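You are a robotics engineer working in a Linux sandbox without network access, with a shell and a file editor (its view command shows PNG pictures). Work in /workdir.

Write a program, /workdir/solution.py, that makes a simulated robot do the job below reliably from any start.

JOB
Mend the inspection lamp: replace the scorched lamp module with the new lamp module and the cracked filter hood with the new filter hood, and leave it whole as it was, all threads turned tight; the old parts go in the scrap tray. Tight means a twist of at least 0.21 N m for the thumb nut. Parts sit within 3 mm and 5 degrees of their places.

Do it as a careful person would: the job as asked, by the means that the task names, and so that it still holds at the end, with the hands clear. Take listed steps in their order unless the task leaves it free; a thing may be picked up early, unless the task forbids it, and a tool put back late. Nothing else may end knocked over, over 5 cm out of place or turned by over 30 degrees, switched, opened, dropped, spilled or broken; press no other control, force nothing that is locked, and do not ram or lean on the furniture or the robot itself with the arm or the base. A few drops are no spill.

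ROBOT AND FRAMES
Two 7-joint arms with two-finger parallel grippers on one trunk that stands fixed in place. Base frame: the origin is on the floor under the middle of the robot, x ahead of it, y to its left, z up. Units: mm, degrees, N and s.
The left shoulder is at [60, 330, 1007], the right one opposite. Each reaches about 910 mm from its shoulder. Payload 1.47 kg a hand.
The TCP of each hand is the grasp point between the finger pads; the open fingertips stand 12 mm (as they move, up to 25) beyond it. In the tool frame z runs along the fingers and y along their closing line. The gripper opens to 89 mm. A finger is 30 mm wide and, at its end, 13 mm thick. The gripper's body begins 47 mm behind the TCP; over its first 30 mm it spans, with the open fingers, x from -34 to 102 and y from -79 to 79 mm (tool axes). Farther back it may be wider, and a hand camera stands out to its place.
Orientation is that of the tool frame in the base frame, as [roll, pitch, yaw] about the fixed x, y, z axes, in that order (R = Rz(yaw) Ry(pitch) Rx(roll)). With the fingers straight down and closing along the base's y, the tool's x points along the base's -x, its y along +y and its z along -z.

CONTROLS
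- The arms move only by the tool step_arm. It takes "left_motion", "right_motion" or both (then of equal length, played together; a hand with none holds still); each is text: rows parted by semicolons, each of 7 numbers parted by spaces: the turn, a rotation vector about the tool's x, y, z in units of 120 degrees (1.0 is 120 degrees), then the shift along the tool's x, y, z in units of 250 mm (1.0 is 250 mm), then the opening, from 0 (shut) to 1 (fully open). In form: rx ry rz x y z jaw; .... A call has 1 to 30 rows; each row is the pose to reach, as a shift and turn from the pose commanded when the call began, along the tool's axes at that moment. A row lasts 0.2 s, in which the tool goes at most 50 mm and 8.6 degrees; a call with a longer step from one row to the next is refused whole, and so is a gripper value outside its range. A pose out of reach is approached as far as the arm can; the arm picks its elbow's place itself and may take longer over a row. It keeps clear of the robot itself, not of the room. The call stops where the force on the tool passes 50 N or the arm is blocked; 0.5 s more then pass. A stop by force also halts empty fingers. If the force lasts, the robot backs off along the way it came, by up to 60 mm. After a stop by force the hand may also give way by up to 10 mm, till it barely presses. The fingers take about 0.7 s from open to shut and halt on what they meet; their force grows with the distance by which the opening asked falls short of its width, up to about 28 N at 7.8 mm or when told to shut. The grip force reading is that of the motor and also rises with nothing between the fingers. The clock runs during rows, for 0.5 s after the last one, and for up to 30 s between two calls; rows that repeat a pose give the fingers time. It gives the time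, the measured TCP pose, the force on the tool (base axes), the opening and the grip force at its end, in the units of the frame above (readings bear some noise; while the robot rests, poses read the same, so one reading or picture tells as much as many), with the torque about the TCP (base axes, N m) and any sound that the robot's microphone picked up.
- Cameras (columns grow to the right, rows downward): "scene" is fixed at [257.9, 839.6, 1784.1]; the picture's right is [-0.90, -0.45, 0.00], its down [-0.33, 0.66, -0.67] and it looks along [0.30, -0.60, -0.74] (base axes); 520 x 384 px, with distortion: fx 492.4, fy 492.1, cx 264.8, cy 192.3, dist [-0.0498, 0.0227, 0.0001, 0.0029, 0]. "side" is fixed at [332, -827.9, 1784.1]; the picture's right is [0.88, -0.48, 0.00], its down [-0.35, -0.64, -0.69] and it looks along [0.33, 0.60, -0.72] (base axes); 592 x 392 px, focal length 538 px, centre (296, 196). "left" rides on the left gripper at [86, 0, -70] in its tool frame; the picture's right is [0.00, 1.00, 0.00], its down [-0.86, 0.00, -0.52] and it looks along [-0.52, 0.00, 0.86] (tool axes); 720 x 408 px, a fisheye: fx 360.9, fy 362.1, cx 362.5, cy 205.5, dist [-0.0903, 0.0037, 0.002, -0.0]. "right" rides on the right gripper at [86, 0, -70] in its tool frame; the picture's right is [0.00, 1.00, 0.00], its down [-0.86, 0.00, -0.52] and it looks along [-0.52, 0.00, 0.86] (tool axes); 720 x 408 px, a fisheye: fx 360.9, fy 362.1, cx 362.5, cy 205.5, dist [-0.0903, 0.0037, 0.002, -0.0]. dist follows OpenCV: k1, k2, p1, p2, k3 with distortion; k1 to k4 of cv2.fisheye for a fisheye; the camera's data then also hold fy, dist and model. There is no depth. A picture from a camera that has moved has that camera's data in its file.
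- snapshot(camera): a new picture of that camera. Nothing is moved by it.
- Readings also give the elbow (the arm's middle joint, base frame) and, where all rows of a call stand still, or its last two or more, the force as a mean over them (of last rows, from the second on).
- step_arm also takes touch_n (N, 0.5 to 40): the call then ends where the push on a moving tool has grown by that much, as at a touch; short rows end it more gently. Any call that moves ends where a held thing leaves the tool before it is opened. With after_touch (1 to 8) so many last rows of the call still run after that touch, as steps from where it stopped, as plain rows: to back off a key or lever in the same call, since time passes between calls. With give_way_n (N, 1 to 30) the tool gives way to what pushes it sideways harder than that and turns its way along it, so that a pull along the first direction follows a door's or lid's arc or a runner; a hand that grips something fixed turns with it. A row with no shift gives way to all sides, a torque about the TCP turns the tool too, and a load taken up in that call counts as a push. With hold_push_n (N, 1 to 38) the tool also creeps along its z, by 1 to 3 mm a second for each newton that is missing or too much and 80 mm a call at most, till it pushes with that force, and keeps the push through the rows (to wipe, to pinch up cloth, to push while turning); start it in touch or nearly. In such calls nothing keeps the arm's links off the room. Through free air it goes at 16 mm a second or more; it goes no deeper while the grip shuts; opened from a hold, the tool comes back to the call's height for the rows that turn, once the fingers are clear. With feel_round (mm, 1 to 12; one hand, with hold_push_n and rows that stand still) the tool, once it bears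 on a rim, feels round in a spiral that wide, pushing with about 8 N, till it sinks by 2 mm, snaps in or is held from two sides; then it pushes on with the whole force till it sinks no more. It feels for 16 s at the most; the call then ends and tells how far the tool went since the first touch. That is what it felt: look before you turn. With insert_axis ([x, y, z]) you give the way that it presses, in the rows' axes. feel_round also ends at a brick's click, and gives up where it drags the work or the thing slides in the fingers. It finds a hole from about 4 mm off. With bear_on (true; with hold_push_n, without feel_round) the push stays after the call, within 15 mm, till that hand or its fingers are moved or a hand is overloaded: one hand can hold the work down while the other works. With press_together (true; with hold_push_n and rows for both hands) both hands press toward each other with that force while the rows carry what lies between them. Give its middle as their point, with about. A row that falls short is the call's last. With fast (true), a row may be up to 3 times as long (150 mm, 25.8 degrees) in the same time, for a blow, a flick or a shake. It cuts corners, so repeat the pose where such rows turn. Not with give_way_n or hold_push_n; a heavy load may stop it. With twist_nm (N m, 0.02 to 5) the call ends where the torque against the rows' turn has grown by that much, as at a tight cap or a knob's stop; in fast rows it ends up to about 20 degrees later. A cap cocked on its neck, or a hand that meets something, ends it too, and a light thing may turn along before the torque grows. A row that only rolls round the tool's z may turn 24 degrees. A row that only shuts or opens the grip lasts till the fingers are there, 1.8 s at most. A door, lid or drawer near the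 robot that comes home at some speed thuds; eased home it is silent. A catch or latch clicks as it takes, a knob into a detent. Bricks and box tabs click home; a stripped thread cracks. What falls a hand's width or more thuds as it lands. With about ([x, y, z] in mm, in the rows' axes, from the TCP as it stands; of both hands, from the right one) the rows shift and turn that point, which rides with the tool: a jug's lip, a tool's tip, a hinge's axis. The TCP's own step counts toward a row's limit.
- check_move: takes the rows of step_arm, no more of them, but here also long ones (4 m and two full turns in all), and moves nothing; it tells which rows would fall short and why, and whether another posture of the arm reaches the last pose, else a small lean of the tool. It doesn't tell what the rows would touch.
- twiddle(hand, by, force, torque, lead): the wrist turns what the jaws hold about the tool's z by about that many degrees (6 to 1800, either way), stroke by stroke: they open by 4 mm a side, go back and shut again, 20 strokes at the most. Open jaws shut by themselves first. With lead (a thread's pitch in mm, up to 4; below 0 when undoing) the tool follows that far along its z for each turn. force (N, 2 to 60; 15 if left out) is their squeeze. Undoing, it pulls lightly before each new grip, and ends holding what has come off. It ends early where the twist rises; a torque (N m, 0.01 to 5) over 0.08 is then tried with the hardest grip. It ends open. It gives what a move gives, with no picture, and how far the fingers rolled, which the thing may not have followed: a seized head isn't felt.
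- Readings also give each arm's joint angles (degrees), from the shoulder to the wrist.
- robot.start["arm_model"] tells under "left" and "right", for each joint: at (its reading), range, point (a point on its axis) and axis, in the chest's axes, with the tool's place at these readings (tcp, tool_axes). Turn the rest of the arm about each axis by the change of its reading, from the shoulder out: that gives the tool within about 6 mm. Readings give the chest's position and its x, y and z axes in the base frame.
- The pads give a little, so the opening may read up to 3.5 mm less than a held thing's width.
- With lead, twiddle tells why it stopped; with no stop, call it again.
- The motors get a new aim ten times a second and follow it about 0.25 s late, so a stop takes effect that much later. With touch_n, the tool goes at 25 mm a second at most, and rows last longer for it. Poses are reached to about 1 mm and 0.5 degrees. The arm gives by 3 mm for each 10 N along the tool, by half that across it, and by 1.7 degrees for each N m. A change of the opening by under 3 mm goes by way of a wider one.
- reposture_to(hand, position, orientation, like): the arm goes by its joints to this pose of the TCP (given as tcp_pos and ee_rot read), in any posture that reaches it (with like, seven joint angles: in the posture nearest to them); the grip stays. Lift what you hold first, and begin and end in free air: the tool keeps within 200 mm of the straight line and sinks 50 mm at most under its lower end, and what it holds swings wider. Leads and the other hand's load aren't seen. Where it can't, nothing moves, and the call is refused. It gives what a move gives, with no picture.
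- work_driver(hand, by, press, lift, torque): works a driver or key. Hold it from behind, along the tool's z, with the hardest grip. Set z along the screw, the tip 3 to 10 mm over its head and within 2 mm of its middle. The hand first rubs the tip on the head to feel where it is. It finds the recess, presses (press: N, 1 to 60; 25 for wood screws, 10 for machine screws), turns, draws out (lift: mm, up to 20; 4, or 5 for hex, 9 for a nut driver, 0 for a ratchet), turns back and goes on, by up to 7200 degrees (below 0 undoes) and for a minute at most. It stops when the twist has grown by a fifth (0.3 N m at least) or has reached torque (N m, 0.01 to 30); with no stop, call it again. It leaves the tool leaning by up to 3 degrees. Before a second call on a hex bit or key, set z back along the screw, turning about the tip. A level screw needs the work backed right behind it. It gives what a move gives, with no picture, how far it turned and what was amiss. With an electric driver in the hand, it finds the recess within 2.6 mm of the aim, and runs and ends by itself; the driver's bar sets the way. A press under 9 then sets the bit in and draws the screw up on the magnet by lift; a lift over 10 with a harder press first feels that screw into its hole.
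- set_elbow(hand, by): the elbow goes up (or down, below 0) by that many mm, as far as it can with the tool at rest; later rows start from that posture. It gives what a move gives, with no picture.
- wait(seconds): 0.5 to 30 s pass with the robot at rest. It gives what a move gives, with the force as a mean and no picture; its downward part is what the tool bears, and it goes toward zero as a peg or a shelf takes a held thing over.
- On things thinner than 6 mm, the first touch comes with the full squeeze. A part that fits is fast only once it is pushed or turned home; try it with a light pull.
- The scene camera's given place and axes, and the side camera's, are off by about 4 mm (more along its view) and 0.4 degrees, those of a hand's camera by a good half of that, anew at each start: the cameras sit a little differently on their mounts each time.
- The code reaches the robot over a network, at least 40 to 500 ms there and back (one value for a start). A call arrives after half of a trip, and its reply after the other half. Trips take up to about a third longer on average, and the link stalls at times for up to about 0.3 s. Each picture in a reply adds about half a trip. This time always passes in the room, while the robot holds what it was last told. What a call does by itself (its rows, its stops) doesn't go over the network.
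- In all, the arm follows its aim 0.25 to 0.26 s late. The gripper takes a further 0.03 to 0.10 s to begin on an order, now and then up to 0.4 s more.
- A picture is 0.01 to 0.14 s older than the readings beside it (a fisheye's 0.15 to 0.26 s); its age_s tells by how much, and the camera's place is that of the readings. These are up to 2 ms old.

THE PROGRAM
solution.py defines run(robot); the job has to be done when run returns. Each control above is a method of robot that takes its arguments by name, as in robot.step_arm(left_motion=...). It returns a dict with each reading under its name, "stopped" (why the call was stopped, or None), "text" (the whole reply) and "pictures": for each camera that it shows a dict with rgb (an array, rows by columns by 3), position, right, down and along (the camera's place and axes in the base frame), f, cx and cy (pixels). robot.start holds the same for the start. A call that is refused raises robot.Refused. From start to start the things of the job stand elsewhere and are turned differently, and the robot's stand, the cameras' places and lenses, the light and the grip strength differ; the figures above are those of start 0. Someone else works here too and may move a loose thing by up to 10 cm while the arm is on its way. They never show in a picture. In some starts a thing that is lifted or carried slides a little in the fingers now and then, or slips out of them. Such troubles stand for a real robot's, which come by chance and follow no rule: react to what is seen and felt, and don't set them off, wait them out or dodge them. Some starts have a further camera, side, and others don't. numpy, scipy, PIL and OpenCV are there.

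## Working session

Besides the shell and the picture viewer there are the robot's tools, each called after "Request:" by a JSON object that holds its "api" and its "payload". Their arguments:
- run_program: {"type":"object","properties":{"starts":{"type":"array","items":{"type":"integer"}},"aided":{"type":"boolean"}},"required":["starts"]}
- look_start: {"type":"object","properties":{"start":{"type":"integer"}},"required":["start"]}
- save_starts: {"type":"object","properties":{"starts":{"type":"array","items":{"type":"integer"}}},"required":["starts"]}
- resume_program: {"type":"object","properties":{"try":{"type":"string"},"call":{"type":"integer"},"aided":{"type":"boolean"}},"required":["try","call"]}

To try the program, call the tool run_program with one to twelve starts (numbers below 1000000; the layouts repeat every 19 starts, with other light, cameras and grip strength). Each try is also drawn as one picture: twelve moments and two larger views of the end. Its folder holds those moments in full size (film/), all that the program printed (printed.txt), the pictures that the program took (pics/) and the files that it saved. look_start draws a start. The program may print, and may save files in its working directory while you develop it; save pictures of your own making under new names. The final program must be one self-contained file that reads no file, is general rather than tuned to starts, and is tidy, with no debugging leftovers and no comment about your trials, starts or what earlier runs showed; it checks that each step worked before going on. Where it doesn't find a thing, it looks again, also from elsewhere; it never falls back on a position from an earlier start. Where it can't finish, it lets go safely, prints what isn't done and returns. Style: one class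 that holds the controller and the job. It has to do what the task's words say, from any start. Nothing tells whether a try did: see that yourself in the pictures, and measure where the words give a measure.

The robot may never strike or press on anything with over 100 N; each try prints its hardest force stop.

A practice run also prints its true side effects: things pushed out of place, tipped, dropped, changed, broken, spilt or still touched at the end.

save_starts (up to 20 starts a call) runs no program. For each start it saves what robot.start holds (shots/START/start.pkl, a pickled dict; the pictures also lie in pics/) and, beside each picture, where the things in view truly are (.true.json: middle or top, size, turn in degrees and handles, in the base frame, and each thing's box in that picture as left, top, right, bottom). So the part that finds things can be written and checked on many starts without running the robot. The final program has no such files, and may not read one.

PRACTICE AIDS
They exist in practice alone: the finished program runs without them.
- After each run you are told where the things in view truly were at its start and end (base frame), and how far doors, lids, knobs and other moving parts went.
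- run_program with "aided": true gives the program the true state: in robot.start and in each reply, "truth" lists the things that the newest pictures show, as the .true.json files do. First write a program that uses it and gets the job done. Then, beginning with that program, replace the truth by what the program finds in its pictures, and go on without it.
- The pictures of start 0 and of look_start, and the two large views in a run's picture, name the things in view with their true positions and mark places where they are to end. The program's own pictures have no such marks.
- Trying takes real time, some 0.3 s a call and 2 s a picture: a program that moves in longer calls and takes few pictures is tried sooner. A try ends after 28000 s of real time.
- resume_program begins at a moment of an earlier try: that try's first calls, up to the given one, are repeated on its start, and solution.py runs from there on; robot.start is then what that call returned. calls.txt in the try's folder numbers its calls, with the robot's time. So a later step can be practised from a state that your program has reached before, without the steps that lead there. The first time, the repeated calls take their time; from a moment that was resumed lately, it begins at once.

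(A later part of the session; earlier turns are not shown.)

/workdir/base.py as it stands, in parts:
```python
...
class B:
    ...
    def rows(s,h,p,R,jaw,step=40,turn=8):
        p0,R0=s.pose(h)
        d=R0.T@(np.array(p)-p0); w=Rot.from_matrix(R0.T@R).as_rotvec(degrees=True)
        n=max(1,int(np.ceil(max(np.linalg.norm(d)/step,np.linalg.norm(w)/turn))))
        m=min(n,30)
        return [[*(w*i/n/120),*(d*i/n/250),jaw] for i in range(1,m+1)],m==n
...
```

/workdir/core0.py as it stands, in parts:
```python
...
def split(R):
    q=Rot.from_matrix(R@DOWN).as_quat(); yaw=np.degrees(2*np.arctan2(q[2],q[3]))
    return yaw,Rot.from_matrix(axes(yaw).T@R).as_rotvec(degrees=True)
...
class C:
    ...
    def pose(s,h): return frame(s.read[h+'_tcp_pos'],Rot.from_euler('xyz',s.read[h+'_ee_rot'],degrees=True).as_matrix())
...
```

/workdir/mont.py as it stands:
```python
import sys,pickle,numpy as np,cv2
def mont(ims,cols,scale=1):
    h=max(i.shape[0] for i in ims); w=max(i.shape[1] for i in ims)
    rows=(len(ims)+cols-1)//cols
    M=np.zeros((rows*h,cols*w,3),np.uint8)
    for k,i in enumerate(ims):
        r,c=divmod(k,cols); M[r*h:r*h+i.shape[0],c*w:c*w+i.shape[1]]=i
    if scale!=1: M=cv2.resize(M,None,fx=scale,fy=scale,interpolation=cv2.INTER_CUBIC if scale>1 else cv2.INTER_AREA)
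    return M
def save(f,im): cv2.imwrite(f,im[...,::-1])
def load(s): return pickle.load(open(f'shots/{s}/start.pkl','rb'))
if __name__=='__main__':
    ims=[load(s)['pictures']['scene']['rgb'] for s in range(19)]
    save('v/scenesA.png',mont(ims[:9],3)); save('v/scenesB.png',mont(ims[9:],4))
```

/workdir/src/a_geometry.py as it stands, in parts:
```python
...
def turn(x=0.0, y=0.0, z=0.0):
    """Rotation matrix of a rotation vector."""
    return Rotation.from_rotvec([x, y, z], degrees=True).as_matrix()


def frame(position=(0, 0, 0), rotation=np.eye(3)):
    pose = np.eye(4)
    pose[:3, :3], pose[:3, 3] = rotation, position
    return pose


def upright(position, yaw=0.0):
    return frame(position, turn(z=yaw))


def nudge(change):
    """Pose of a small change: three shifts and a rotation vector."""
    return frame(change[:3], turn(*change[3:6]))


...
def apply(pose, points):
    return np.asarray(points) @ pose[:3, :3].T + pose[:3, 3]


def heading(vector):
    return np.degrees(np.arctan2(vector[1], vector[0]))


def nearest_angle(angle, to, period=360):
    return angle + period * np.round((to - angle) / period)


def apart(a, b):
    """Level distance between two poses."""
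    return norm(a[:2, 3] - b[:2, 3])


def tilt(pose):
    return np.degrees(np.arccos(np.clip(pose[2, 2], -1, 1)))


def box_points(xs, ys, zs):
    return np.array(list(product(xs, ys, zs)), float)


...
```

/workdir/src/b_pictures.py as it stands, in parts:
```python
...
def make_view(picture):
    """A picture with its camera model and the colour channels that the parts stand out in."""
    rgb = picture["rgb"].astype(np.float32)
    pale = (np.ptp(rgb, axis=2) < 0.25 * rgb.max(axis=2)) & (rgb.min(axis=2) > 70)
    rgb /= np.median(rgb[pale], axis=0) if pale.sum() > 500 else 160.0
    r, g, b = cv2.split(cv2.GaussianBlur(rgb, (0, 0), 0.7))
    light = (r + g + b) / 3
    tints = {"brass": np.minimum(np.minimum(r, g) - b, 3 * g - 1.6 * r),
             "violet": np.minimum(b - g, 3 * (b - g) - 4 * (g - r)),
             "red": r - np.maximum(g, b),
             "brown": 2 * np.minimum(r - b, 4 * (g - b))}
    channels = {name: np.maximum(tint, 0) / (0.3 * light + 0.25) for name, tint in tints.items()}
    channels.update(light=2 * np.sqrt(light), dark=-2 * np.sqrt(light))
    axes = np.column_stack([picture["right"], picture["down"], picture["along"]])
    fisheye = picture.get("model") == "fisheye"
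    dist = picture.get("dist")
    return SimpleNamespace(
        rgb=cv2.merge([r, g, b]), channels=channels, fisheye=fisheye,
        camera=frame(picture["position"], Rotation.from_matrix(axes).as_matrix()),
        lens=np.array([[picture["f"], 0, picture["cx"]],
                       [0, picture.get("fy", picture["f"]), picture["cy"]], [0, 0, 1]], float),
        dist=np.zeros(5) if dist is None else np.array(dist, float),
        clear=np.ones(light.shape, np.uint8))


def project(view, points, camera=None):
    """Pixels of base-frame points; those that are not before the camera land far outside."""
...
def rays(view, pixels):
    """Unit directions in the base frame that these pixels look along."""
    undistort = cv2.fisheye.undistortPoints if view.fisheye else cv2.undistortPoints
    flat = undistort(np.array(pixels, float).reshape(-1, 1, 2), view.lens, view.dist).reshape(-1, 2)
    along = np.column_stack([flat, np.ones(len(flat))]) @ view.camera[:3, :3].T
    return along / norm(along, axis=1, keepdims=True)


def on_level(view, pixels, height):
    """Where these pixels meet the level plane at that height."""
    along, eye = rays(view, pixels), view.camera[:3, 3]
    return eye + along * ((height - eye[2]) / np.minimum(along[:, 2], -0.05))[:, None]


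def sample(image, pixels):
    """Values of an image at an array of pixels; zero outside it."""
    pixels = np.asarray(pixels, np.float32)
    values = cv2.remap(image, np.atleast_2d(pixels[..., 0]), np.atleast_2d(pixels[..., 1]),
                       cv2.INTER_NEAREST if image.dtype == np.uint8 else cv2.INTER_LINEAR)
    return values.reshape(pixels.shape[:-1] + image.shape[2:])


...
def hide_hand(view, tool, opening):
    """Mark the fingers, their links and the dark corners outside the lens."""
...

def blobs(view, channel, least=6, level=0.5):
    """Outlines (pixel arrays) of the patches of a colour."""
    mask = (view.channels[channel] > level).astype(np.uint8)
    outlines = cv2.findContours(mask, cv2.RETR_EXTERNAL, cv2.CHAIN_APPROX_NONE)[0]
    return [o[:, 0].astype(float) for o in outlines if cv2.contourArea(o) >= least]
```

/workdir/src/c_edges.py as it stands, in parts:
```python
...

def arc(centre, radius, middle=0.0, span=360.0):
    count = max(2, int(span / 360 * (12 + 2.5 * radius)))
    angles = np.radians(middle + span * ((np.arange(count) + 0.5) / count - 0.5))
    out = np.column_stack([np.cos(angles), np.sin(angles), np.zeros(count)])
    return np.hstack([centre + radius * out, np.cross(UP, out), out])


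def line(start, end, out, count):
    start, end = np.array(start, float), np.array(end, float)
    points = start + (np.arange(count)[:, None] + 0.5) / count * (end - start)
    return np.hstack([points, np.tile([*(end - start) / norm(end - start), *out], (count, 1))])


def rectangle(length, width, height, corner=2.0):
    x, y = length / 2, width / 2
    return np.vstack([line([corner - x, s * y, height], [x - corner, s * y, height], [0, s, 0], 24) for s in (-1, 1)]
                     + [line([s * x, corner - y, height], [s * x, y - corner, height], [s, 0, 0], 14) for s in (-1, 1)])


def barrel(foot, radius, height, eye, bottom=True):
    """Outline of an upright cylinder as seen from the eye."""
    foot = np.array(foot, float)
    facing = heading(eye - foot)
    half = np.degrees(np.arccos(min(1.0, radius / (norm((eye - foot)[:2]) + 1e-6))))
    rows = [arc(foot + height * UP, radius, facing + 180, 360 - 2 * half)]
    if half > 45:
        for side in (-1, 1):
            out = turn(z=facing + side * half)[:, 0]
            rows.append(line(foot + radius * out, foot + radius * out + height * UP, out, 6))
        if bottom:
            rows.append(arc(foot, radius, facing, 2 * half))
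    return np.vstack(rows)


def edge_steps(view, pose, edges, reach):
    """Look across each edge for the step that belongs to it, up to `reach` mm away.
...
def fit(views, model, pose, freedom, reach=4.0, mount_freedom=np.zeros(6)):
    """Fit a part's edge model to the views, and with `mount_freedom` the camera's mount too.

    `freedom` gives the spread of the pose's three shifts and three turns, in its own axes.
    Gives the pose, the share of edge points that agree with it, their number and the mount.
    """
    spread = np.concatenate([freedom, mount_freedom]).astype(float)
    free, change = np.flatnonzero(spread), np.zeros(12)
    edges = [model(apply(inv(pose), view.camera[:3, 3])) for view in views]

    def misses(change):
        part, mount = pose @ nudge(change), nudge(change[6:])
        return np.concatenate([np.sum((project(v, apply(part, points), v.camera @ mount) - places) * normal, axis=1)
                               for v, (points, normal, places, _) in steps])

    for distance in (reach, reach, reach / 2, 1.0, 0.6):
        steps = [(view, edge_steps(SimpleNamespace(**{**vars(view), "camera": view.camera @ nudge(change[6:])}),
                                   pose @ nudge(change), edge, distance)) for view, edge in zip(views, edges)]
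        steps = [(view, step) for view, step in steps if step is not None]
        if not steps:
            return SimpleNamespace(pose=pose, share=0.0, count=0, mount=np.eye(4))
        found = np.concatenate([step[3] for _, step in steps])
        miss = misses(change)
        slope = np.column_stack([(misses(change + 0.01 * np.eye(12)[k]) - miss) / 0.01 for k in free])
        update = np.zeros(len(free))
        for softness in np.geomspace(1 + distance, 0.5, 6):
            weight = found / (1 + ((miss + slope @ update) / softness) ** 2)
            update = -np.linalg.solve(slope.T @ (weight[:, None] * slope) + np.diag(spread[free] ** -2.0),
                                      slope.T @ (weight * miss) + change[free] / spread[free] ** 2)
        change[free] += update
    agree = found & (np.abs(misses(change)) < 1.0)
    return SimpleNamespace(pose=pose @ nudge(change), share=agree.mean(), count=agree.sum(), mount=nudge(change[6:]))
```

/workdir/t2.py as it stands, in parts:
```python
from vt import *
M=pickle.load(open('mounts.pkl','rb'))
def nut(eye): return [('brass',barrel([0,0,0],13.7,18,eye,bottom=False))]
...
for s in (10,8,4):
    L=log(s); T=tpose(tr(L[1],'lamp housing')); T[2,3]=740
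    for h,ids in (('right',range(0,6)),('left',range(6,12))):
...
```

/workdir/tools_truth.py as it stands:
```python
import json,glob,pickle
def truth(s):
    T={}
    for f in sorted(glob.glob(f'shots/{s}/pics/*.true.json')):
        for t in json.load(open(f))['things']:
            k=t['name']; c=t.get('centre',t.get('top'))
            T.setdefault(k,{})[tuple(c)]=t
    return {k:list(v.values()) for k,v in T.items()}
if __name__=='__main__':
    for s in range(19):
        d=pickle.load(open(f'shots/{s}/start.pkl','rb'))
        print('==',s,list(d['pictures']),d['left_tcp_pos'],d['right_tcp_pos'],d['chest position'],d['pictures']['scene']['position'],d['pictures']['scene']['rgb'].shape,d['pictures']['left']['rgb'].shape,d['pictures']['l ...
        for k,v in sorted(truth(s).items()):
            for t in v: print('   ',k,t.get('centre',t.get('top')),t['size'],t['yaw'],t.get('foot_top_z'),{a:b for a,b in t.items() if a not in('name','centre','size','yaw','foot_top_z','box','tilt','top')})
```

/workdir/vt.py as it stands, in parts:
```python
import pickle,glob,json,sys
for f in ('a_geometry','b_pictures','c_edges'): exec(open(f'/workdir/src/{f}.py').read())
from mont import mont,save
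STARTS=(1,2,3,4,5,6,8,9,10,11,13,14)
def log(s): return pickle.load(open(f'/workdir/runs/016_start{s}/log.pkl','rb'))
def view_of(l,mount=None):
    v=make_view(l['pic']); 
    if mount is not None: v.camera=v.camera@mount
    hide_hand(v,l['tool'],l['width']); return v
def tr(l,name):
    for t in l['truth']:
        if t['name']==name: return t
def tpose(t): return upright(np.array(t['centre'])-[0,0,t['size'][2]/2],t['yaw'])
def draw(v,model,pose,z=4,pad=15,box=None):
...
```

View /workdir/v/a.png

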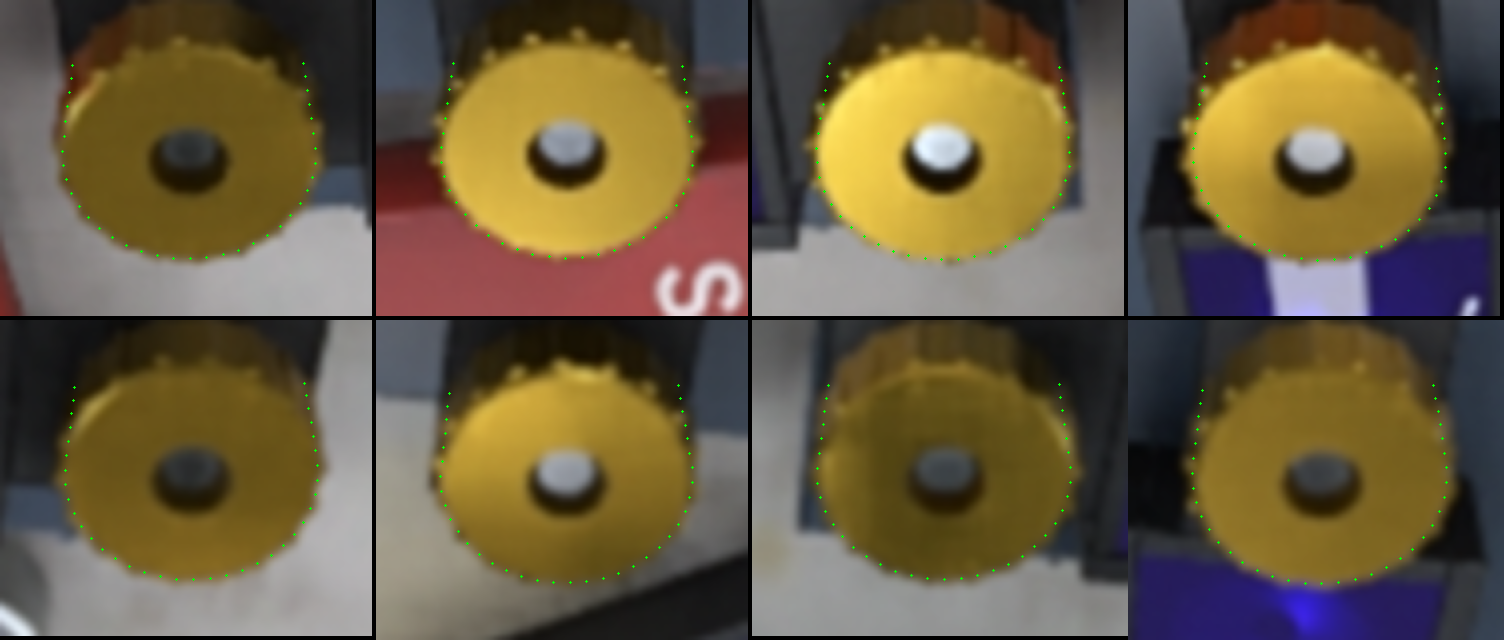

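```bash
cd /workdir; cat > t3.py <<'E'
from vt import *
from scipy.optimize import least_squares
def hole(c,r):
    a=arc(np.array(c,float),r*2.5); a[:,:3]=c+(a[:,:3]-c)/2.5; a[:,6:]*=-1; return a
def lampm(q):
    def m(eye):
        e=[]
        for s in (-1,1):
            e+=[('brass',barrel([s*q[0],0,70],q[1],18,eye,bottom=False)),('brass',hole([s*q[0],0,88+q[2]],q[3]))]
        return e+[('violet',rectangle(q[4],q[5],70+q[6]))]
    return m
q=np.array([98,13.7,0,4,148,42,0.]); D={}
for s in STARTS:
    L=log(s); T=tpose(tr(L[1],'lamp housing')); T[2,3]=740
    for h,ids in (('right',range(0,6)),('left',range(6,12))): D[s,h]=(T,[view_of(L[i]) for i in ids])
M={}
for it in range(6):
    A=[];b=[];out=[]
    for (s,h),(T,V) in D.items():
        f=fit(V,lampm(q),T,[9,9,0,0,0,5],4,[2.5,2.5,2.5,.25,.25,.25]); M[s,h]=f.mount; e=inv(T)@f.pose
        out.append((s,h[0],np.round(e[:2,3],1).tolist(),round(heading(e[:,0]),2),round(f.share,2)))
        J=[];r=[]
        for v in V:
            w=SimpleNamespace(**{**vars(v),'camera':v.camera@f.mount}); eye=apply(inv(f.pose),w.camera[:3,3]); E0=lampm(q)(eye)
            p,n,pl,fo=edge_steps(w,f.pose,E0,1); allp=np.vstack([x for _,x in E0])[:,:3]; idx=[np.argmin(norm(allp-x,axis=1)) for x in p]
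            def res(dq,c):
                P=np.vstack([x for _,x in lampm(q+dq)(eye)])[:,:3]
                if len(P)!=len(allp): P=allp
                return np.sum((project(w,apply(f.pose@nudge(c),P[idx]),w.camera@nudge(c[6:]))-pl)*n,1)
            r0=res(0*q,np.zeros(12)); wt=np.sqrt(fo/(1+(r0/.7)**2))
            J.append(wt[:,None]*np.column_stack([(res(1e-3*k,np.zeros(12))-r0)/1e-3 for k in np.eye(len(q))]+[(res(0*q,1e-3*k)-r0)/1e-3 for k in np.eye(12)[[0,1,5,6,7,8,9,10,11]]])); r.append(wt*r0)
        J=np.vstack(J); r=np.concatenate(r); N=J[:,len(q):]; Pj=lambda X:X-N@np.linalg.lstsq(N,X,rcond=None)[0]
        A.append(Pj(J[:,:len(q)])); b.append(Pj(r))
    q-=np.linalg.lstsq(np.vstack(A),np.concatenate(b),rcond=None)[0]; print(np.round(q,2),np.concatenate(b).std())
print(out); pickle.dump(M,open('mounts.pkl','wb'))
ms=np.array([[*m[:3,3],*Rotation.from_matrix(m[:3,:3]).as_rotvec(degrees=True)] for m in M.values()]); print(ms.mean(0).round(2),ms.std(0).round(2))
E
python3 t3.py
```

```text
[ 9.779e+01  1.386e+01  2.000e-02  3.880e+00  1.461e+02  4.028e+01
 -6.000e-02] 0.4514993633242398
[9.772e+01 1.398e+01 1.100e-01 3.830e+00 1.456e+02 3.982e+01 3.000e-02] 0.39248960832444535
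[9.7690e+01 1.4040e+01 1.6000e-01 3.8000e+00 1.4542e+02 3.9680e+01
 1.0000e-01] 0.3675210882954065
[ 97.68  14.07   0.2    3.79 145.36  39.64   0.15] 0.36420738375740463
[ 97.68  14.09   0.22   3.78 145.33  39.63   0.17] 0.3633580547109002
[ 97.68  14.1    0.23   3.78 145.32  39.62   0.19] 0.36309553090754837
[(1, 'r', [-0.2, -0.0], np.float64(0.14), np.float64(0.9)), (1, 'l', [0.1, -0.9], np.float64(-0.2), np.float64(0.86)), (2, 'r', [0.5, -0.3], np.float64(0.01), np.float64(0.89)), (2, 'l', [0.1, 0.5], np.float64(0.13), np.float64(0.87)), (3, 'r', [0.6, 0.1], np.float64(0.01), np.float64(0.85)), (3, 'l', [-0.8, 0.4], np.float64(-0.12), np.float64(0.87)), (4, 'r', [0.6, 0.0], np.float64(0.15), np.float64(0.85)), (4, 'l', [-0.9, 0.6], np.float64(0.16), np.float64(0.92)), (5, 'r', [0.1, 0.8], np.float64(0.05), np.float64(0.92)), (5, 'l', [-1.2, -0.2], np.float64(-0.04), np.float64(0.86)), (6, 'r', [0.5, 0.2], np.float64(0.04), np.float64(0.89)), (6, 'l', [-0.9, 0.3], np.float64(0.0), np.float64(0.9)), (8, 'r', [0.8, -0.6], np.float64(0.06), np.float64(0.9)), (8, 'l', [-0.1, 0.7], np.float64(0.06), np.float64(0.85)), (9, 'r', [-0.4, 0.4], np.float64(0.03), np.float64(0.89)), (9, 'l', [-0.8, -0.7], np.float64(0.06), np.float64(0.88)), (10, 'r', [0.2, 1.3], np.float64(-0.29), np.float64(0.79)), (10, 'l', [-1.1, 0.0], np.float64(0.13), np.float64(0.87)), (11, 'r', [-0.3, -0.1], np.float64(0.22), np.float64(0.94)), (11, 'l', [-0.2, -0.1], np.float64(0.04), np.float64(0.88)), (13, 'r', [0.9, 0.5], np.float64(-0.03), np.float64(0.89)), (13, 'l', [-0.7, 0.1], np.float64(0.04), np.float64(0.9)), (14, 'r', [0.6, 0.5], np.float64(-0.06), np.float64(0.91)), (14, 'l', [-0.9, -0.2], np.float64(-0.0), np.float64(0.88))]
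[-0.62  0.46 -0.43 -0.19  0.05 -0.03] [1.55 1.34 2.6  0.12 0.13 0.16]
```

```bash
cd /workdir; cat > t4.py <<'E'
from vt import *
M=pickle.load(open('mounts.pkl','rb'))
# rectified top views of the module, and the parallax of the LED
ims=[];rows=[]
for s in STARTS:
    L=log(s)
    for tag in ('hover lamp module','low lamp module','held lamp module'):
        l=next((l for l in L if l['tag']==tag and tr(l,'lamp module')),None)
        if l is None: continue
        v=view_of(l,M[s,l['hand']]); T=tpose(tr(l,'lamp module')); eye=v.camera[:3,3]; c=T[:3,3]+[0,0,22]
        F=upright(c,heading(eye-c)); g=np.arange(-22,22,.25); P=apply(F,box_points(g,g,[0])); px=project(v,P).reshape(len(g),len(g),2)
        im=np.clip(sample(v.rgb,px)*150,0,255).astype(np.uint8)
        for r in (15.5,13,3): 
            for a in np.arange(0,6.28,.3): im[int(88+4*r*np.cos(a)),int(88+4*r*np.sin(a))]=(0,255,0)
        ims.append(im); vi=sample(v.channels['violet'],px); k=vi>0.6*vi.max(); e=apply(inv(F),eye)
        rows.append((tag[:3],e[0]/e[2],g[np.nonzero(k)[0]].mean(),vi.max()))
save('v/a.png',mont(ims,9))
for t in ('hov','low','hel'): a=np.array([r[1:] for r in rows if r[0]==t]); print(t,np.median(a,0).round(2),a[:,2].min().round(2))
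E
python3 t4.py
```

```text
hov [0.45 1.13 1.31] 1.1
low [0.79 1.94 1.17] 1.06
hel [1.04 2.78 0.83] 0.59
```

View /workdir/v/a.png

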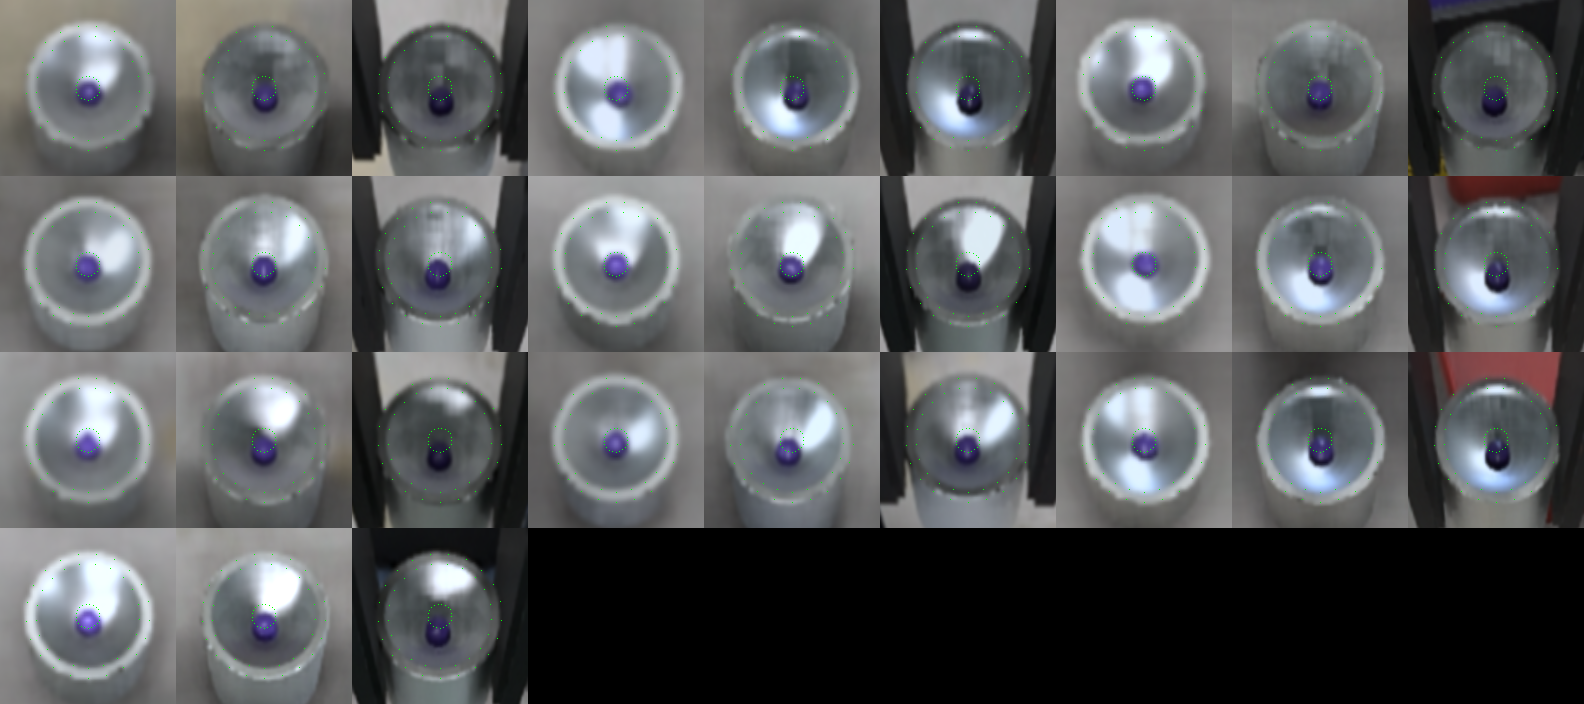

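```bash
cd /workdir; python3 - <<'E'
s=open('src/b_pictures.py').read()
s=s.replace('"brown": 2 * np.minimum(r - b, 4 * (g - b))}','"brown": 2 * np.minimum(3 * (g - b), 2 * (r - g) - (g - b))}')
a=s.index('def blobs')
s=s[:a]+'''def blobs(view, channel, level):
    """Outlines (pixel arrays) of the patches of a colour; thin lines do not part them."""
    mask = (view.channels[channel] > level) & (view.clear > 0)
    mask = cv2.morphologyEx(mask.astype(np.uint8), cv2.MORPH_CLOSE, np.ones((7, 7), np.uint8))
    outlines = cv2.findContours(mask, cv2.RETR_EXTERNAL, cv2.CHAIN_APPROX_NONE)[0]
    return [outline[:, 0].astype(float) for outline in outlines if len(outline) >= 4]


def bare_table(view):
    """Mask of the pixels that are pale, grey and smooth."""
    light = cv2.GaussianBlur(view.rgb.mean(axis=2), (0, 0), 1.0)
    steep = np.hypot(*np.gradient(light))
    bare = (np.ptp(view.rgb, axis=2) < 0.4 * light) & (light > 0.5) & (light < 1.35) & (steep < 0.03)
    return bare.astype(np.uint8) * view.clear

'''
open('src/b_pictures.py','w').write(s)
s=open('src/c_edges.py').read()
s=s.replace('''def arc(centre, radius, middle=0.0, span=360.0):
    count = max(2, int(span / 360 * (12 + 2.5 * radius)))''','''def arc(centre, radius, middle=0.0, span=360.0):
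    count = max(2, int(span / 360 * (16 + 2.5 * radius)))''')
s=s.replace('''def line(start''','''def inward(rows):
    return rows * np.repeat([1, 1, -1], 3)


def line(start''')
a=s.index('def rectangle'); b=s.index('def barrel')
s=s[:a]+'''def slab(length, width, low, high, eye, corner):
    """Outline of a level box as seen from the eye, without its corners."""
    rows = []
    for (half, run, count), yaw in zip([(length / 2, width / 2, 14), (width / 2, length / 2, 24)] * 2,
                                       (0, 90, 180, 270)):
        out, along, _ = turn(z=yaw).T
        middle = half * out + (low if eye @ out > half else high) * UP
        rows.append(line(middle - (run - corner) * along, middle + (run - corner) * along, out, count))
    return np.vstack(rows)


'''+s[b:]
s=s.replace('''            return SimpleNamespace(pose=pose, share=0.0, count=0, mount=np.eye(4))''','''            return SimpleNamespace(pose=pose, share=0.0, count=0, doubt=np.inf, mount=np.eye(4))''')
s=s.replace('''            update = -np.linalg.solve(slope.T @ (weight[:, None] * slope) + np.diag(spread[free] ** -2.0),
                                      slope.T @ (weight * miss) + change[free] / spread[free] ** 2)''','''            doubt = inv(slope.T @ (weight[:, None] * slope) + np.diag(spread[free] ** -2.0))
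            update = -doubt @ (slope.T @ (weight * miss) + change[free] / spread[free] ** 2)''')
s=s.replace('''    return SimpleNamespace(pose=pose @ nudge(change), share=agree.mean(), count=agree.sum(), mount=nudge(change[6:]))''','''    return SimpleNamespace(pose=pose @ nudge(change), share=agree.mean(), count=agree.sum(),
                           doubt=np.sqrt(doubt[0, 0] + doubt[1, 1]), mount=nudge(change[6:]))''')
s=s.replace("Gives the pose, the share of edge points that agree with it, their number and the mount.","Gives the pose, the share and number of edge points that agree with it, the doubt left\n    about its place (mm) and the mount's correction.")
open('src/c_edges.py','w').write(s)
E
cat > src/d_parts.py <<'E'

# ---------------------------------------------------------------- the parts

STUD_PLACES = (-98.0, 98.0)     # along the lamp
SOCKET_PLACES = (-52.0, 0.0, 52.0)
SOCKET_FLOOR, HOUSING_TOP, HOOD_SEAT, NUT_SEAT, STUD_TOP = 38.0, 46.0, 48.0, 70.0, 85.0
THREAD_LENGTH, PITCH = 7.0, 1.25
TRAY_FLOOR = 4.0


def nut_edges(eye):
    return [("brass", barrel((0, 0, 0), 14.05, 18, eye, bottom=False)), ("brass", inward(arc(18 * UP, 3.85)))]


def module_edges(eye):
    led = barrel(18.6 * UP, 3.0, 1.7, eye, sides=False)
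    return [("either", arc(22 * UP, 15.4)), ("either", arc(22 * UP, 13.0)), ("violet", led), ("dark", led)]


def scorched_edges(eye):
    return [("brown", barrel((0, 0, 0), 15.4, 22, eye, bottom=False)), ("brown", inward(arc(22 * UP, 13.0)))]


def hood_edges(eye):
    return [("violet", slab(145.6, 39.8, 22, 22, eye, corner=2))]


def stud_edges(eye):
    return [("light", barrel((NUT_SEAT + 2) * UP, 3.0, STUD_TOP - NUT_SEAT - 2, eye, bottom=False))]


def tray_edges(eye):
    return [("red", slab(270, 150, 0, 25, eye, corner=15))]


# size: length, width, height.  patch: channel, level, length, width and height of the coloured patch
# that gives the part away.  grasps: lean about the closing line, lean across it, and the fingertips'
# height over the part's underside.  turns: the yaws that leave the part looking the same.
ANY_TURN = range(0, 360, 15)
LEANED = [(lean, 0, 2.5) for lean in (15, -15, 25, -25, 35, -35)]
NUT = dict(size=(28, 28, 18), edges=nut_edges, patch=("brass", 0.6, 30, 30, 12), turns=ANY_TURN,
           grasps=[(0, 0, 3.0)] + LEANED)
MODULE = dict(size=(31, 31, 22), edges=module_edges, patch=("violet", 0.4, 7, 7, 19.4), turns=ANY_TURN,
              grasps=[(0, 0, 10.5)] + LEANED)
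SCORCHED = dict(size=(31, 31, 22), edges=scorched_edges, patch=("brown", 0.5, 33, 33, 17), turns=ANY_TURN,
                grasps=[(0, 0, 10.5), (8, 0, 10.5), (-8, 0, 10.5)] + LEANED)
HOOD = dict(size=(226, 50, 22), edges=hood_edges, patch=("violet", 0.6, 146, 40, 22), turns=(0, 180),
            grasps=list(product((0, 10, -10, 20, -20), (0, 8, -8, 16, -16), [3.0])))
TRAY = dict(size=(270, 150, 25), edges=tray_edges, patch=("red", 0.6, 270, 150, 18), turns=(0, 180))


def make_part(name, kind, pose=None):
    """`hand` and `hold` (the tool's pose in the part's frame) are set while the part is held."""
    return SimpleNamespace(name=name, pose=pose, hand=None, hold=None, round=len(kind["turns"]) > 2, **kind)


def guess_poses(view, part, level):
    """Poses on that level that the patches of the part's colour suggest."""
    channel, strength, length, width, height = part.patch
    poses = []
    for outline in blobs(view, channel, strength):
        points = on_level(view, outline, level + height)[:, :2].astype(np.float32)
        centre, extent, angle = cv2.minAreaRect(points)
        if part.round:
            if 0.3 * width < min(extent) and max(extent) < 1.9 * width:
                poses.append(upright([*centre, level]))
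            continue
        for seen, yaw in ((extent, angle), (extent[::-1], angle + 90)):
            if 0.3 * length < seen[0] < length + 25 and 0.5 * width < seen[1] < width + 25:
                slack = [(-gap, gap) if gap > 3 else (0,) for gap in (np.array([length, width]) - seen) / 2]
                poses += [upright([*centre, level], yaw) @ frame([*shift, 0]) for shift in product(*slack)]
    return poses


def locate_lamp(views):
    """The lamp's rough pose: two brass patches a stud distance apart, each seen from two sides."""
    sights = []
    for view in views:
        for outline in blobs(view, "brass", 0.6):
            (column, row), radius = cv2.minEnclosingCircle(outline.astype(np.float32))
            middle, rim = rays(view, [(column, row), (column, row + radius + 0.5)])
            sights.append((view.camera[:3, 3], middle, 15.5 / norm(rim - middle)))
    nuts = []
    for (eye_a, a, far_a), (eye_b, b, far_b) in combinations(sights, 2):
        if norm(eye_a - eye_b) > 60 and a @ b < 0.99:
            s, t = np.linalg.lstsq(np.column_stack([a, -b]), eye_b - eye_a, rcond=None)[0]
            gap = norm(eye_a + s * a - eye_b - t * b)
            if gap < 8 + 0.012 * max(s, t) and 0.7 < s / far_a < 1.4 and 0.7 < t / far_b < 1.4:
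                nuts.append((t * (eye_a + s * a) + s * (eye_b + t * b)) / (s + t))
    best, best_score = None, 0.0
    for a, b in combinations(nuts, 2):
        error = np.hypot(norm(a - b) - np.ptp(STUD_PLACES), a[2] - b[2])
        if error < 20:
            pose = upright((a + b) / 2 - (NUT_SEAT + 9) * UP, nearest_angle(heading(a - b), 90, 180))
            window = apply(pose, box_points(np.linspace(-65, 65, 7), (-10, 0, 10), [NUT_SEAT]))
            violet = sorted(np.mean(sample(v.channels["violet"], project(v, window)) > 0.5) for v in views)
            score = sum(violet) - error / 40
            if violet[-2] > 0.4 and score > best_score:
                best, best_score = pose, score
    return best

E
python3 - <<'E'
s=open('/workdir/src/c_edges.py').read()
s=s.replace("def barrel(foot, radius, height, eye, bottom=True):","def barrel(foot, radius, height, eye, bottom=True, sides=True):")
s=s.replace('''    if half > 45:
        for side in (-1, 1):
            out = turn(z=facing + side * half)[:, 0]
            rows.append(line(foot + radius * out, foot + radius * out + height * UP, out, 6))
        if bottom:
            rows.append(arc(foot, radius, facing, 2 * half))
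''','''    if sides and half > 45:
        for side in (-1, 1):
            out = turn(z=facing + side * half)[:, 0]
            rows.append(line(foot + radius * out, foot + radius * out + height * UP, out, 6))
    if bottom and half > 10:
        rows.append(arc(foot, radius, facing, 2 * half))
''')
open('/workdir/src/c_edges.py','w').write(s)
E
sed -i "s/'c_edges')/'c_edges','d_parts')/" vt.py
cat > t5.py <<'E'
from vt import *
from mont import load
from tools_truth import truth
import time
for s in range(19):
    d=load(s); L=np.array(truth(s)['lamp housing'][0]['centre']); out=[]
    for cams in (('scene','side','left','right'),('scene','left','right')):
        V=[]
        for c in cams:
            v=make_view(d['pictures'][c]); V.append(v)
            if c in('left','right'): hide_hand(v,frame(d[c+'_tcp_pos'],Rotation.from_euler('xyz',d[c+'_ee_rot'],degrees=True).as_matrix()),89)
        t=time.process_time(); P=locate_lamp(V)
        out.append(None if P is None else (np.round(P[:3,3]-[L[0],L[1],740]).tolist(),round(heading(P[:,0])),round(time.process_time()-t,1)))
    print(s,out,d['chest position'])
E
python3 t5.py
cat > t6.py <<'E'
from vt import *
M=pickle.load(open('mounts.pkl','rb'))
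for name,kind in (('lamp module',MODULE),('filter hood',HOOD),('scrap tray',TRAY)):
    part=make_part(name,kind); st={}; false=[]
    for s in STARTS:
        for i,l in enumerate(log(s)):
            tag=l['tag'].split()[0]
            if tag=='held' or (tag not in('survey','calib') and name not in l['tag'] and kind is not TRAY) or i>24 and kind is TRAY: continue
            v=view_of(l,M[s,l['hand']]); t=tr(l,name); hit=None
            for g in guess_poses(v,part,740):
                f=fit([v],part.edges,g,[6,6,0,0,0,0 if part.round else 5],12 if kind is TRAY else 4)
                e=None if t is None else f.pose[:2,3]-t['centre'][:2]
                if e is not None and norm(e)<6:
                    if hit is None or f.count>hit[2]: hit=(norm(e),f.share,f.count,f.doubt)
                elif f.share>0.45 and f.doubt<1.5: false.append((s,i,np.round(f.pose[:2,3]).astype(int).tolist(),round(float(f.share),2),int(f.count),t is None))
            if t is not None: st.setdefault(tag,[]).append(hit)
    print(name)
    for tag,h in st.items():
        a=np.array([x for x in h if x]); print('  ',tag,len(a),'/',len(h),'err',np.percentile(a[:,0],[50,95]).round(1),'share',np.percentile(a[:,1],[0,10,50]).round(2),'count',np.percentile(a[:,2],[0,10,50]),'doubt',np.percentile(a[:,3],[50,95]).round(1))
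    print('  false',len(false),sorted(false,key=lambda x:-x[3])[:12])
E
python3 t6.py
```

```text
0 [([3.0, 3.0, 5.0], 90, 0.3), ([9.0, -3.0, -4.0], 89, 0.2)] [-0.0, -0.0, 1007.0]
1 [([3.0, -2.0, -0.0], 90, 0.1), ([4.0, -2.0, -1.0], 88, 0.0)] [0.1, 0.1, 1006.9]
2 [([1.0, -0.0, 2.0], 90, 0.1), ([2.0, 2.0, -0.0], 90, 0.0)] [-0.0, 0.0, 1007.0]
3 [([-1.0, 0.0, 6.0], 90, 0.1), ([-0.0, 1.0, 2.0], 90, 0.0)] [-0.2, 0.0, 1007.0]
4 [([-6.0, 3.0, 2.0], 91, 0.1), ([-6.0, 3.0, 2.0], 91, 0.1)] [0.1, 0.2, 1007.1]
5 [([0.0, 0.0, 2.0], 90, 0.1), ([0.0, 0.0, 2.0], 90, 0.1)] [0.2, 0.1, 1007.1]
6 [([-1.0, -1.0, 4.0], 90, 0.1), ([-1.0, -1.0, 5.0], 90, 0.1)] [-0.1, -0.0, 1007.0]
7 [([-9.0, -0.0, 12.0], 90, 0.1), ([-6.0, 2.0, 8.0], 92, 0.1)] [-0.0, -0.1, 1007.0]
8 [([-0.0, 1.0, 1.0], 90, 0.0), ([2.0, -0.0, -1.0], 89, 0.0)] [-0.1, -0.2, 1007.0]
9 [([-4.0, 2.0, 6.0], 90, 0.1), ([-1.0, 2.0, 2.0], 90, 0.1)] [-0.1, 0.0, 1007.0]
10 [([-4.0, 3.0, 9.0], 90, 0.1), ([-7.0, 5.0, 10.0], 91, 0.0)] [0.2, -0.2, 1007.1]
11 [([1.0, -1.0, -2.0], 91, 0.1), ([1.0, -1.0, -2.0], 91, 0.0)] [0.0, 0.0, 1006.9]
12 [([-5.0, 2.0, -3.0], 90, 0.1), ([-7.0, 1.0, 4.0], 89, 0.1)] [-0.1, -0.1, 1007.0]
13 [([-0.0, 0.0, 3.0], 89, 0.1), ([1.0, 1.0, 7.0], 90, 0.0)] [-0.1, 0.2, 1007.0]
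14 [([-3.0, -0.0, 4.0], 89, 0.1), ([-12.0, -5.0, 12.0], 89, 0.1)] [0.0, 0.0, 1007.0]
15 [([-3.0, -1.0, 7.0], 90, 0.1), ([-3.0, -0.0, 6.0], 90, 0.1)] [0.2, 0.0, 1006.9]
16 [([-2.0, -1.0, 4.0], 89, 0.1), ([5.0, 2.0, -5.0], 91, 0.0)] [0.1, -0.2, 1007.0]
17 [([-2.0, -0.0, 2.0], 90, 0.1), ([-2.0, 0.0, 4.0], 90, 0.0)] [0.1, 0.1, 1007.1]
18 [([2.0, 4.0, 3.0], 91, 0.1), ([1.0, 3.0, 3.0], 90, 0.0)] [-0.1, 0.1, 1006.9]
lamp module
   survey 47 / 48 err [1.5 3.2] share [0.46 0.48 0.61] count [63. 70. 89.] doubt [0.4 0.6]
   calib 65 / 96 err [0.8 2.3] share [0.43 0.55 0.69] count [36. 66. 93.] doubt [0.2 0.5]
   hover 50 / 50 err [0.7 1.3] share [0.55 0.61 0.69] count [ 81.   89.9 102. ] doubt [0.1 0.2]
   low 50 / 50 err [0.7 1.3] share [0.36 0.39 0.48] count [53.  57.  71.5] doubt [0.1 0.1]
   after 50 / 50 err [0.8 1.5] share [0.63 0.68 0.75] count [ 93. 100. 111.] doubt [0.2 0.2]
  false 3 [(6, 31, [616, 404], 0.47, 35, False), (6, 36, [616, 404], 0.47, 40, False), (6, 21, [616, 403], 0.46, 37, False)]
filter hood
   survey 48 / 48 err [0.8 2. ] share [0.96 1.   1.  ] count [57. 75. 76.] doubt [0.4 0.8]
   calib 57 / 96 err [1.  3.3] share [0.63 0.82 1.  ] count [29.  33.2 58. ] doubt [0.4 1.2]
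   hover 57 / 57 err [0.8 1.2] share [0.92 0.95 0.99] count [46. 72. 75.] doubt [0.2 0.2]
   low 57 / 57 err [0.7 1.2] share [0.83 0.95 0.99] count [46. 72. 75.] doubt [0.1 0.1]
   after 56 / 56 err [0.6 1.2] share [0.83 0.93 0.99] count [63. 71. 75.] doubt [0.2 0.2]
  false 133 [(1, 7, [901, -258], 1.0, 38, False), (10, 9, [935, 108], 1.0, 26, False), (9, 2, [854, -258], 0.95, 21, False), (10, 4, [623, 257], 0.91, 39, False), (9, 2, [854, -258], 0.88, 21, False), (10, 56, [983, 86], 0.88, 35, False), (10, 61, [985, 86], 0.88, 35, False), (10, 51, [989, 82], 0.86, 36, False), (11, 2, [475, 170], 0.86, 30, False), (9, 1, [830, -254], 0.82, 46, False), (14, 7, [955, -25], 0.81, 44, False), (13, 11, [988, -54], 0.79, 41, False)]
scrap tray
   survey 34 / 40 err [4.  5.8] share [0.38 0.51 0.64] count [29.  38.  46.5] doubt [0.5 1.1]
   calib 38 / 96 err [3.6 5.4] share [0.42 0.54 0.66] count [19.  27.7 36. ] doubt [0.4 1.7]
   hover 8 / 33 err [4.5 5.7] share [0.48 0.48 0.66] count [30.  30.  31.5] doubt [0.4 0.5]Traceback (most recent call last):
  File "/workdir/t6.py", line 19, in <module>
    a=np.array([x for x in h if x]); print('  ',tag,len(a),'/',len(h),'err',np.percentile(a[:,0],[50,95]).round(1),'share',np.percentile(a[:,1],[0,10,50]).round(2),'count',np.percentile(a[:,2],[0,10,50]),'doubt',np.percentile(a[:,3],[50,95]).round(1))
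                                                                                          ~^^^^^
IndexError: too many indices for array: array is 1-dimensional, but 2 were indexed
```

```bash
cd /workdir; cat > t7.py <<'E'
from vt import *
M=pickle.load(open('mounts.pkl','rb'))
ims=[]
for s,i in ((4,0),(4,1),(2,4)):
    l=log(s)[i]; v=view_of(l,M[s,l['hand']]); ims.append(draw(v,tray_edges,tpose(tr(l,'scrap tray')),2))
    f=fit([v],tray_edges,tpose(tr(l,'scrap tray')),[6,6,0,0,0,5],12); print(np.round(inv(tpose(tr(l,'scrap tray')))@f.pose,2)[:2,3],f.share)
save('v/a.png',mont(ims,3))
E
python3 t7.py
```

```text
[ 0.01 -0.79] 0.02631578947368421
[0. 0.] 0.0
[-0.04 -1.62] 0.02564102564102564
```

View /workdir/v/a.png

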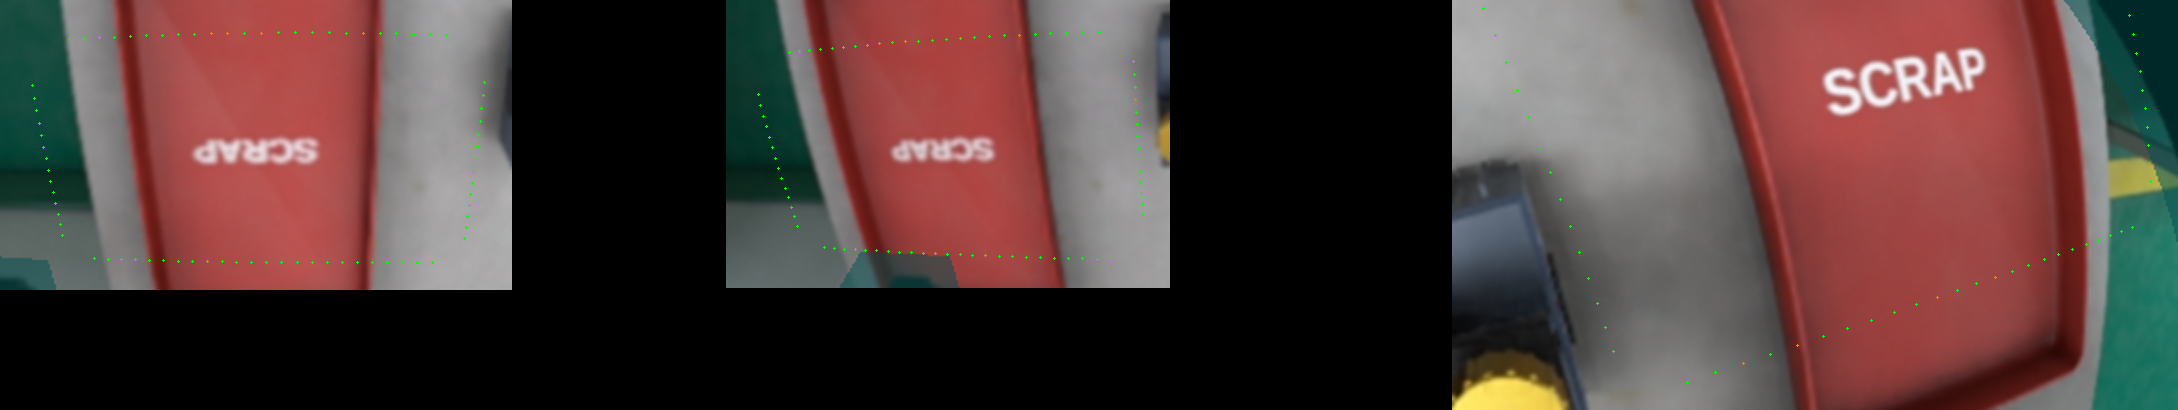

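```bash
cd /workdir; cat > t7.py <<'E'
from vt import *
M=pickle.load(open('mounts.pkl','rb'))
ims=[]
for s,i in ((4,0),(4,1),(2,4)):
    l=log(s)[i]; v=view_of(l,M[s,l['hand']]); T=tpose(tr(l,'scrap tray'))@upright([0,0,0],90); ims.append(draw(v,tray_edges,T,2))
save('v/a.png',mont(ims,3))
from scipy.optimize import minimize
D=[(view_of(l,M[s,l['hand']]),tpose(tr(l,'scrap tray'))@upright([0,0,0],90)) for s in STARTS for l in log(s)[:6] if tr(l,'scrap tray')]
for le,wi,lo in ((270,150,0),(276,156,0),(274,154,12),(274,154,22),(278,158,22),(270,150,22)):
    r=[fit([v],lambda e:[('red',slab(le,wi,lo,25,e,15))],T,[6,6,0,0,0,5],12) for v,T in D]
    print(le,wi,lo,np.median([f.share for f in r]).round(2),np.median([apart(f.pose,T) for f,(v,T) in zip(r,D)]).round(1))
E
python3 t7.py
```

```text
270 150 0 0.71 3.1
276 156 0 0.59 7.3
274 154 12 0.62 3.0
274 154 22 0.67 3.4
278 158 22 0.56 5.1
270 150 22 0.73 2.9
```

View /workdir/v/a.png

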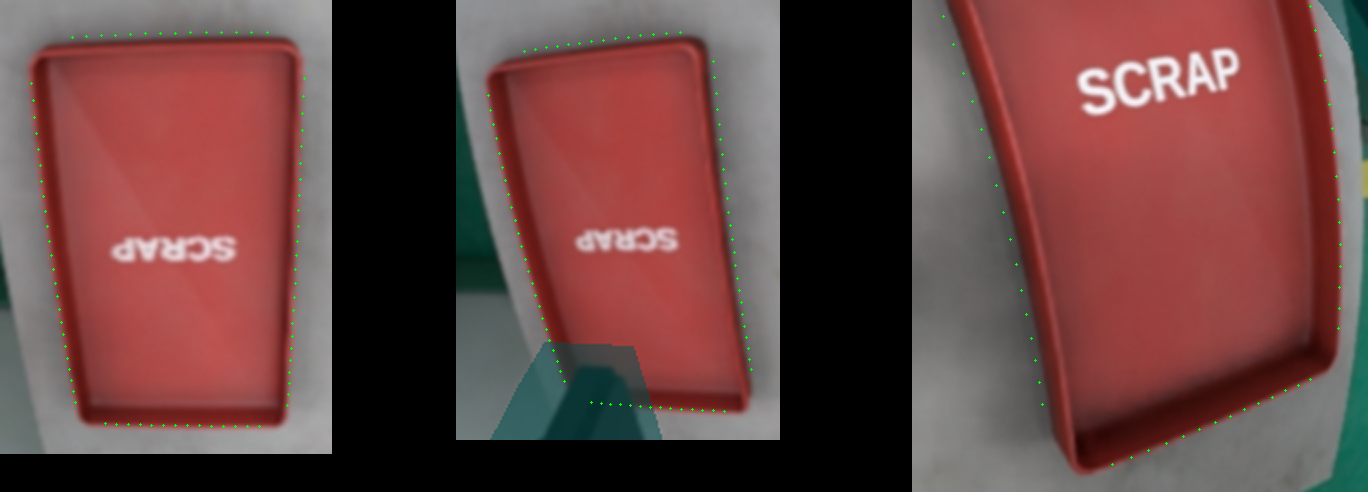

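```bash
cd /workdir; python3 - <<'E'
s=open('src/c_edges.py').read()
a=s.index('def slab'); b=s.index('def barrel')
s=s[:a]+'''def slab(length, width, top, eye, corner, depth=0.0, taper=0.0):
    """Outline of a level plate, or of a box with tapering walls under it, without the corners."""
    rows = []
    for (half, run, count), yaw in zip([(length / 2, width / 2, 14), (width / 2, length / 2, 24)] * 2,
                                       (0, 90, 180, 270)):
        out, along, _ = turn(z=yaw).T
        middle = half * out + top * UP
        if (eye - middle) @ (depth * out - taper * UP) > 0:
            middle -= taper * out + depth * UP
        rows.append(line(middle - (run - corner) * along, middle + (run - corner) * along, out, count))
    return np.vstack(rows)


'''+s[b:]
open('src/c_edges.py','w').write(s)
s=open('src/d_parts.py').read()
s=s.replace("slab(145.6, 39.8, 22, 22, eye, corner=2)","slab(145.6, 39.8, 22, eye, corner=2)").replace("slab(270, 150, 0, 25, eye, corner=15)","slab(270, 150, 25, eye, corner=15, depth=25, taper=5)")
open('src/d_parts.py','w').write(s)
E
cat > t7.py <<'E'
from vt import *
M=pickle.load(open('mounts.pkl','rb'))
D=[(view_of(l,M[s,l['hand']]),tpose(tr(l,'scrap tray'))@upright([0,0,0],90)) for s in STARTS for l in log(s)[:6] if tr(l,'scrap tray')]
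for le,wi,tp in ((270,150,4),(270,150,5),(270,150,6),(270,150,7),(269,149,5),(269,149,4),(268,148,4),(268,148,5)):
    r=[fit([v],lambda e:[('red',slab(le,wi,25,e,15,25,tp))],T,[6,6,0,0,0,5],12) for v,T in D]
    print(le,wi,tp,np.percentile([f.share for f in r],[10,50]).round(2),np.median([apart(f.pose,T) for f,(v,T) in zip(r,D)]).round(1))
E
python3 t7.py
cat > t8.py <<'E'
from vt import *
M=pickle.load(open('mounts.pkl','rb'))
for name,kind in (('lamp module',MODULE),('filter hood',HOOD)):
    part=make_part(name,kind); R=[]
    for s in STARTS:
        for i,l in enumerate(log(s)):
            t=tr(l,name)
            if l['tag']!='held '+name or t is None or l['width']<kind['size'][1]-5 or t['centre'][2]<780: continue
            v=make_view(l['pic']); v.camera=v.camera@M[s,l['hand']]; T=l['tool']
            nominal=T@frame([0,0,33 if part.round else 27],FINGERS_DOWN)
            fs=[fit([v],part.edges,nominal@frame([0,0,-d]),[2,1,2,0,0,0] if part.round else [3,1,2,1,2,1],3) for d in (0,3,6,9)]
            f=max(fs,key=lambda f:f.count); e=(apply(f.pose,[0,0,11])-t['centre'])@T[:3,:3]
            R.append([*e,f.share,f.count,tilt(f.pose),(inv(nominal)@f.pose)[2,3],(inv(nominal)@f.pose)[1,3]])
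    R=np.array(R); print(name,len(R)); print(np.percentile(R,[0,10,50,90,100],axis=0).round(2))
ims=[]
for s,i in ((2,1),(4,6),(10,7),(8,0)):
    v=view_of(log(s)[i]); b=bare_table(v); im=np.clip(v.rgb*160,0,255).astype(np.uint8); im[b>0,2]//=2; ims.append(im)
save('v/a.png',mont(ims,2))
E
python3 -c "import numpy; numpy.set_printoptions(suppress=True); exec(open('t8.py').read())"
```

```text
270 150 4 [0.95 1.  ] 1.2
270 150 5 [0.69 1.  ] 1.4
270 150 6 [0.61 0.94] 1.9
270 150 7 [0.58 0.76] 2.4
269 149 5 [0.59 0.84] 1.8
269 149 4 [0.68 0.97] 1.4
268 148 4 [0.54 0.8 ] 1.9
268 148 5 [0.52 0.65] 2.5
lamp module 92
[[ -2.22  -1.36  -4.7    0.45  66.     0.    -9.01  -1.16]
 [ -1.34  -0.55  -2.43   0.52  77.1    0.    -2.39  -0.7 ]
 [  0.25   0.06   0.52   0.57  85.     0.1   -0.74   0.14]
 [  2.31   0.61   1.83   0.63  93.     0.3    2.65   0.51]
 [  4.38   0.92   2.4    0.7  104.     0.41   3.76   1.34]]
filter hood 110
[[-1.06 -0.95 -1.01  0.89 55.    0.05 -6.73 -1.  ]
 [-0.66 -0.48 -0.28  0.95 57.9   0.09 -1.26 -0.53]
 [-0.07  0.19  0.16  0.98 62.    0.2  -0.11  0.19]
 [ 0.62  0.75  0.68  1.   76.    0.33  0.92  0.61]
 [ 1.17  1.14  1.32  1.   76.    1.33  1.95  0.94]]
```

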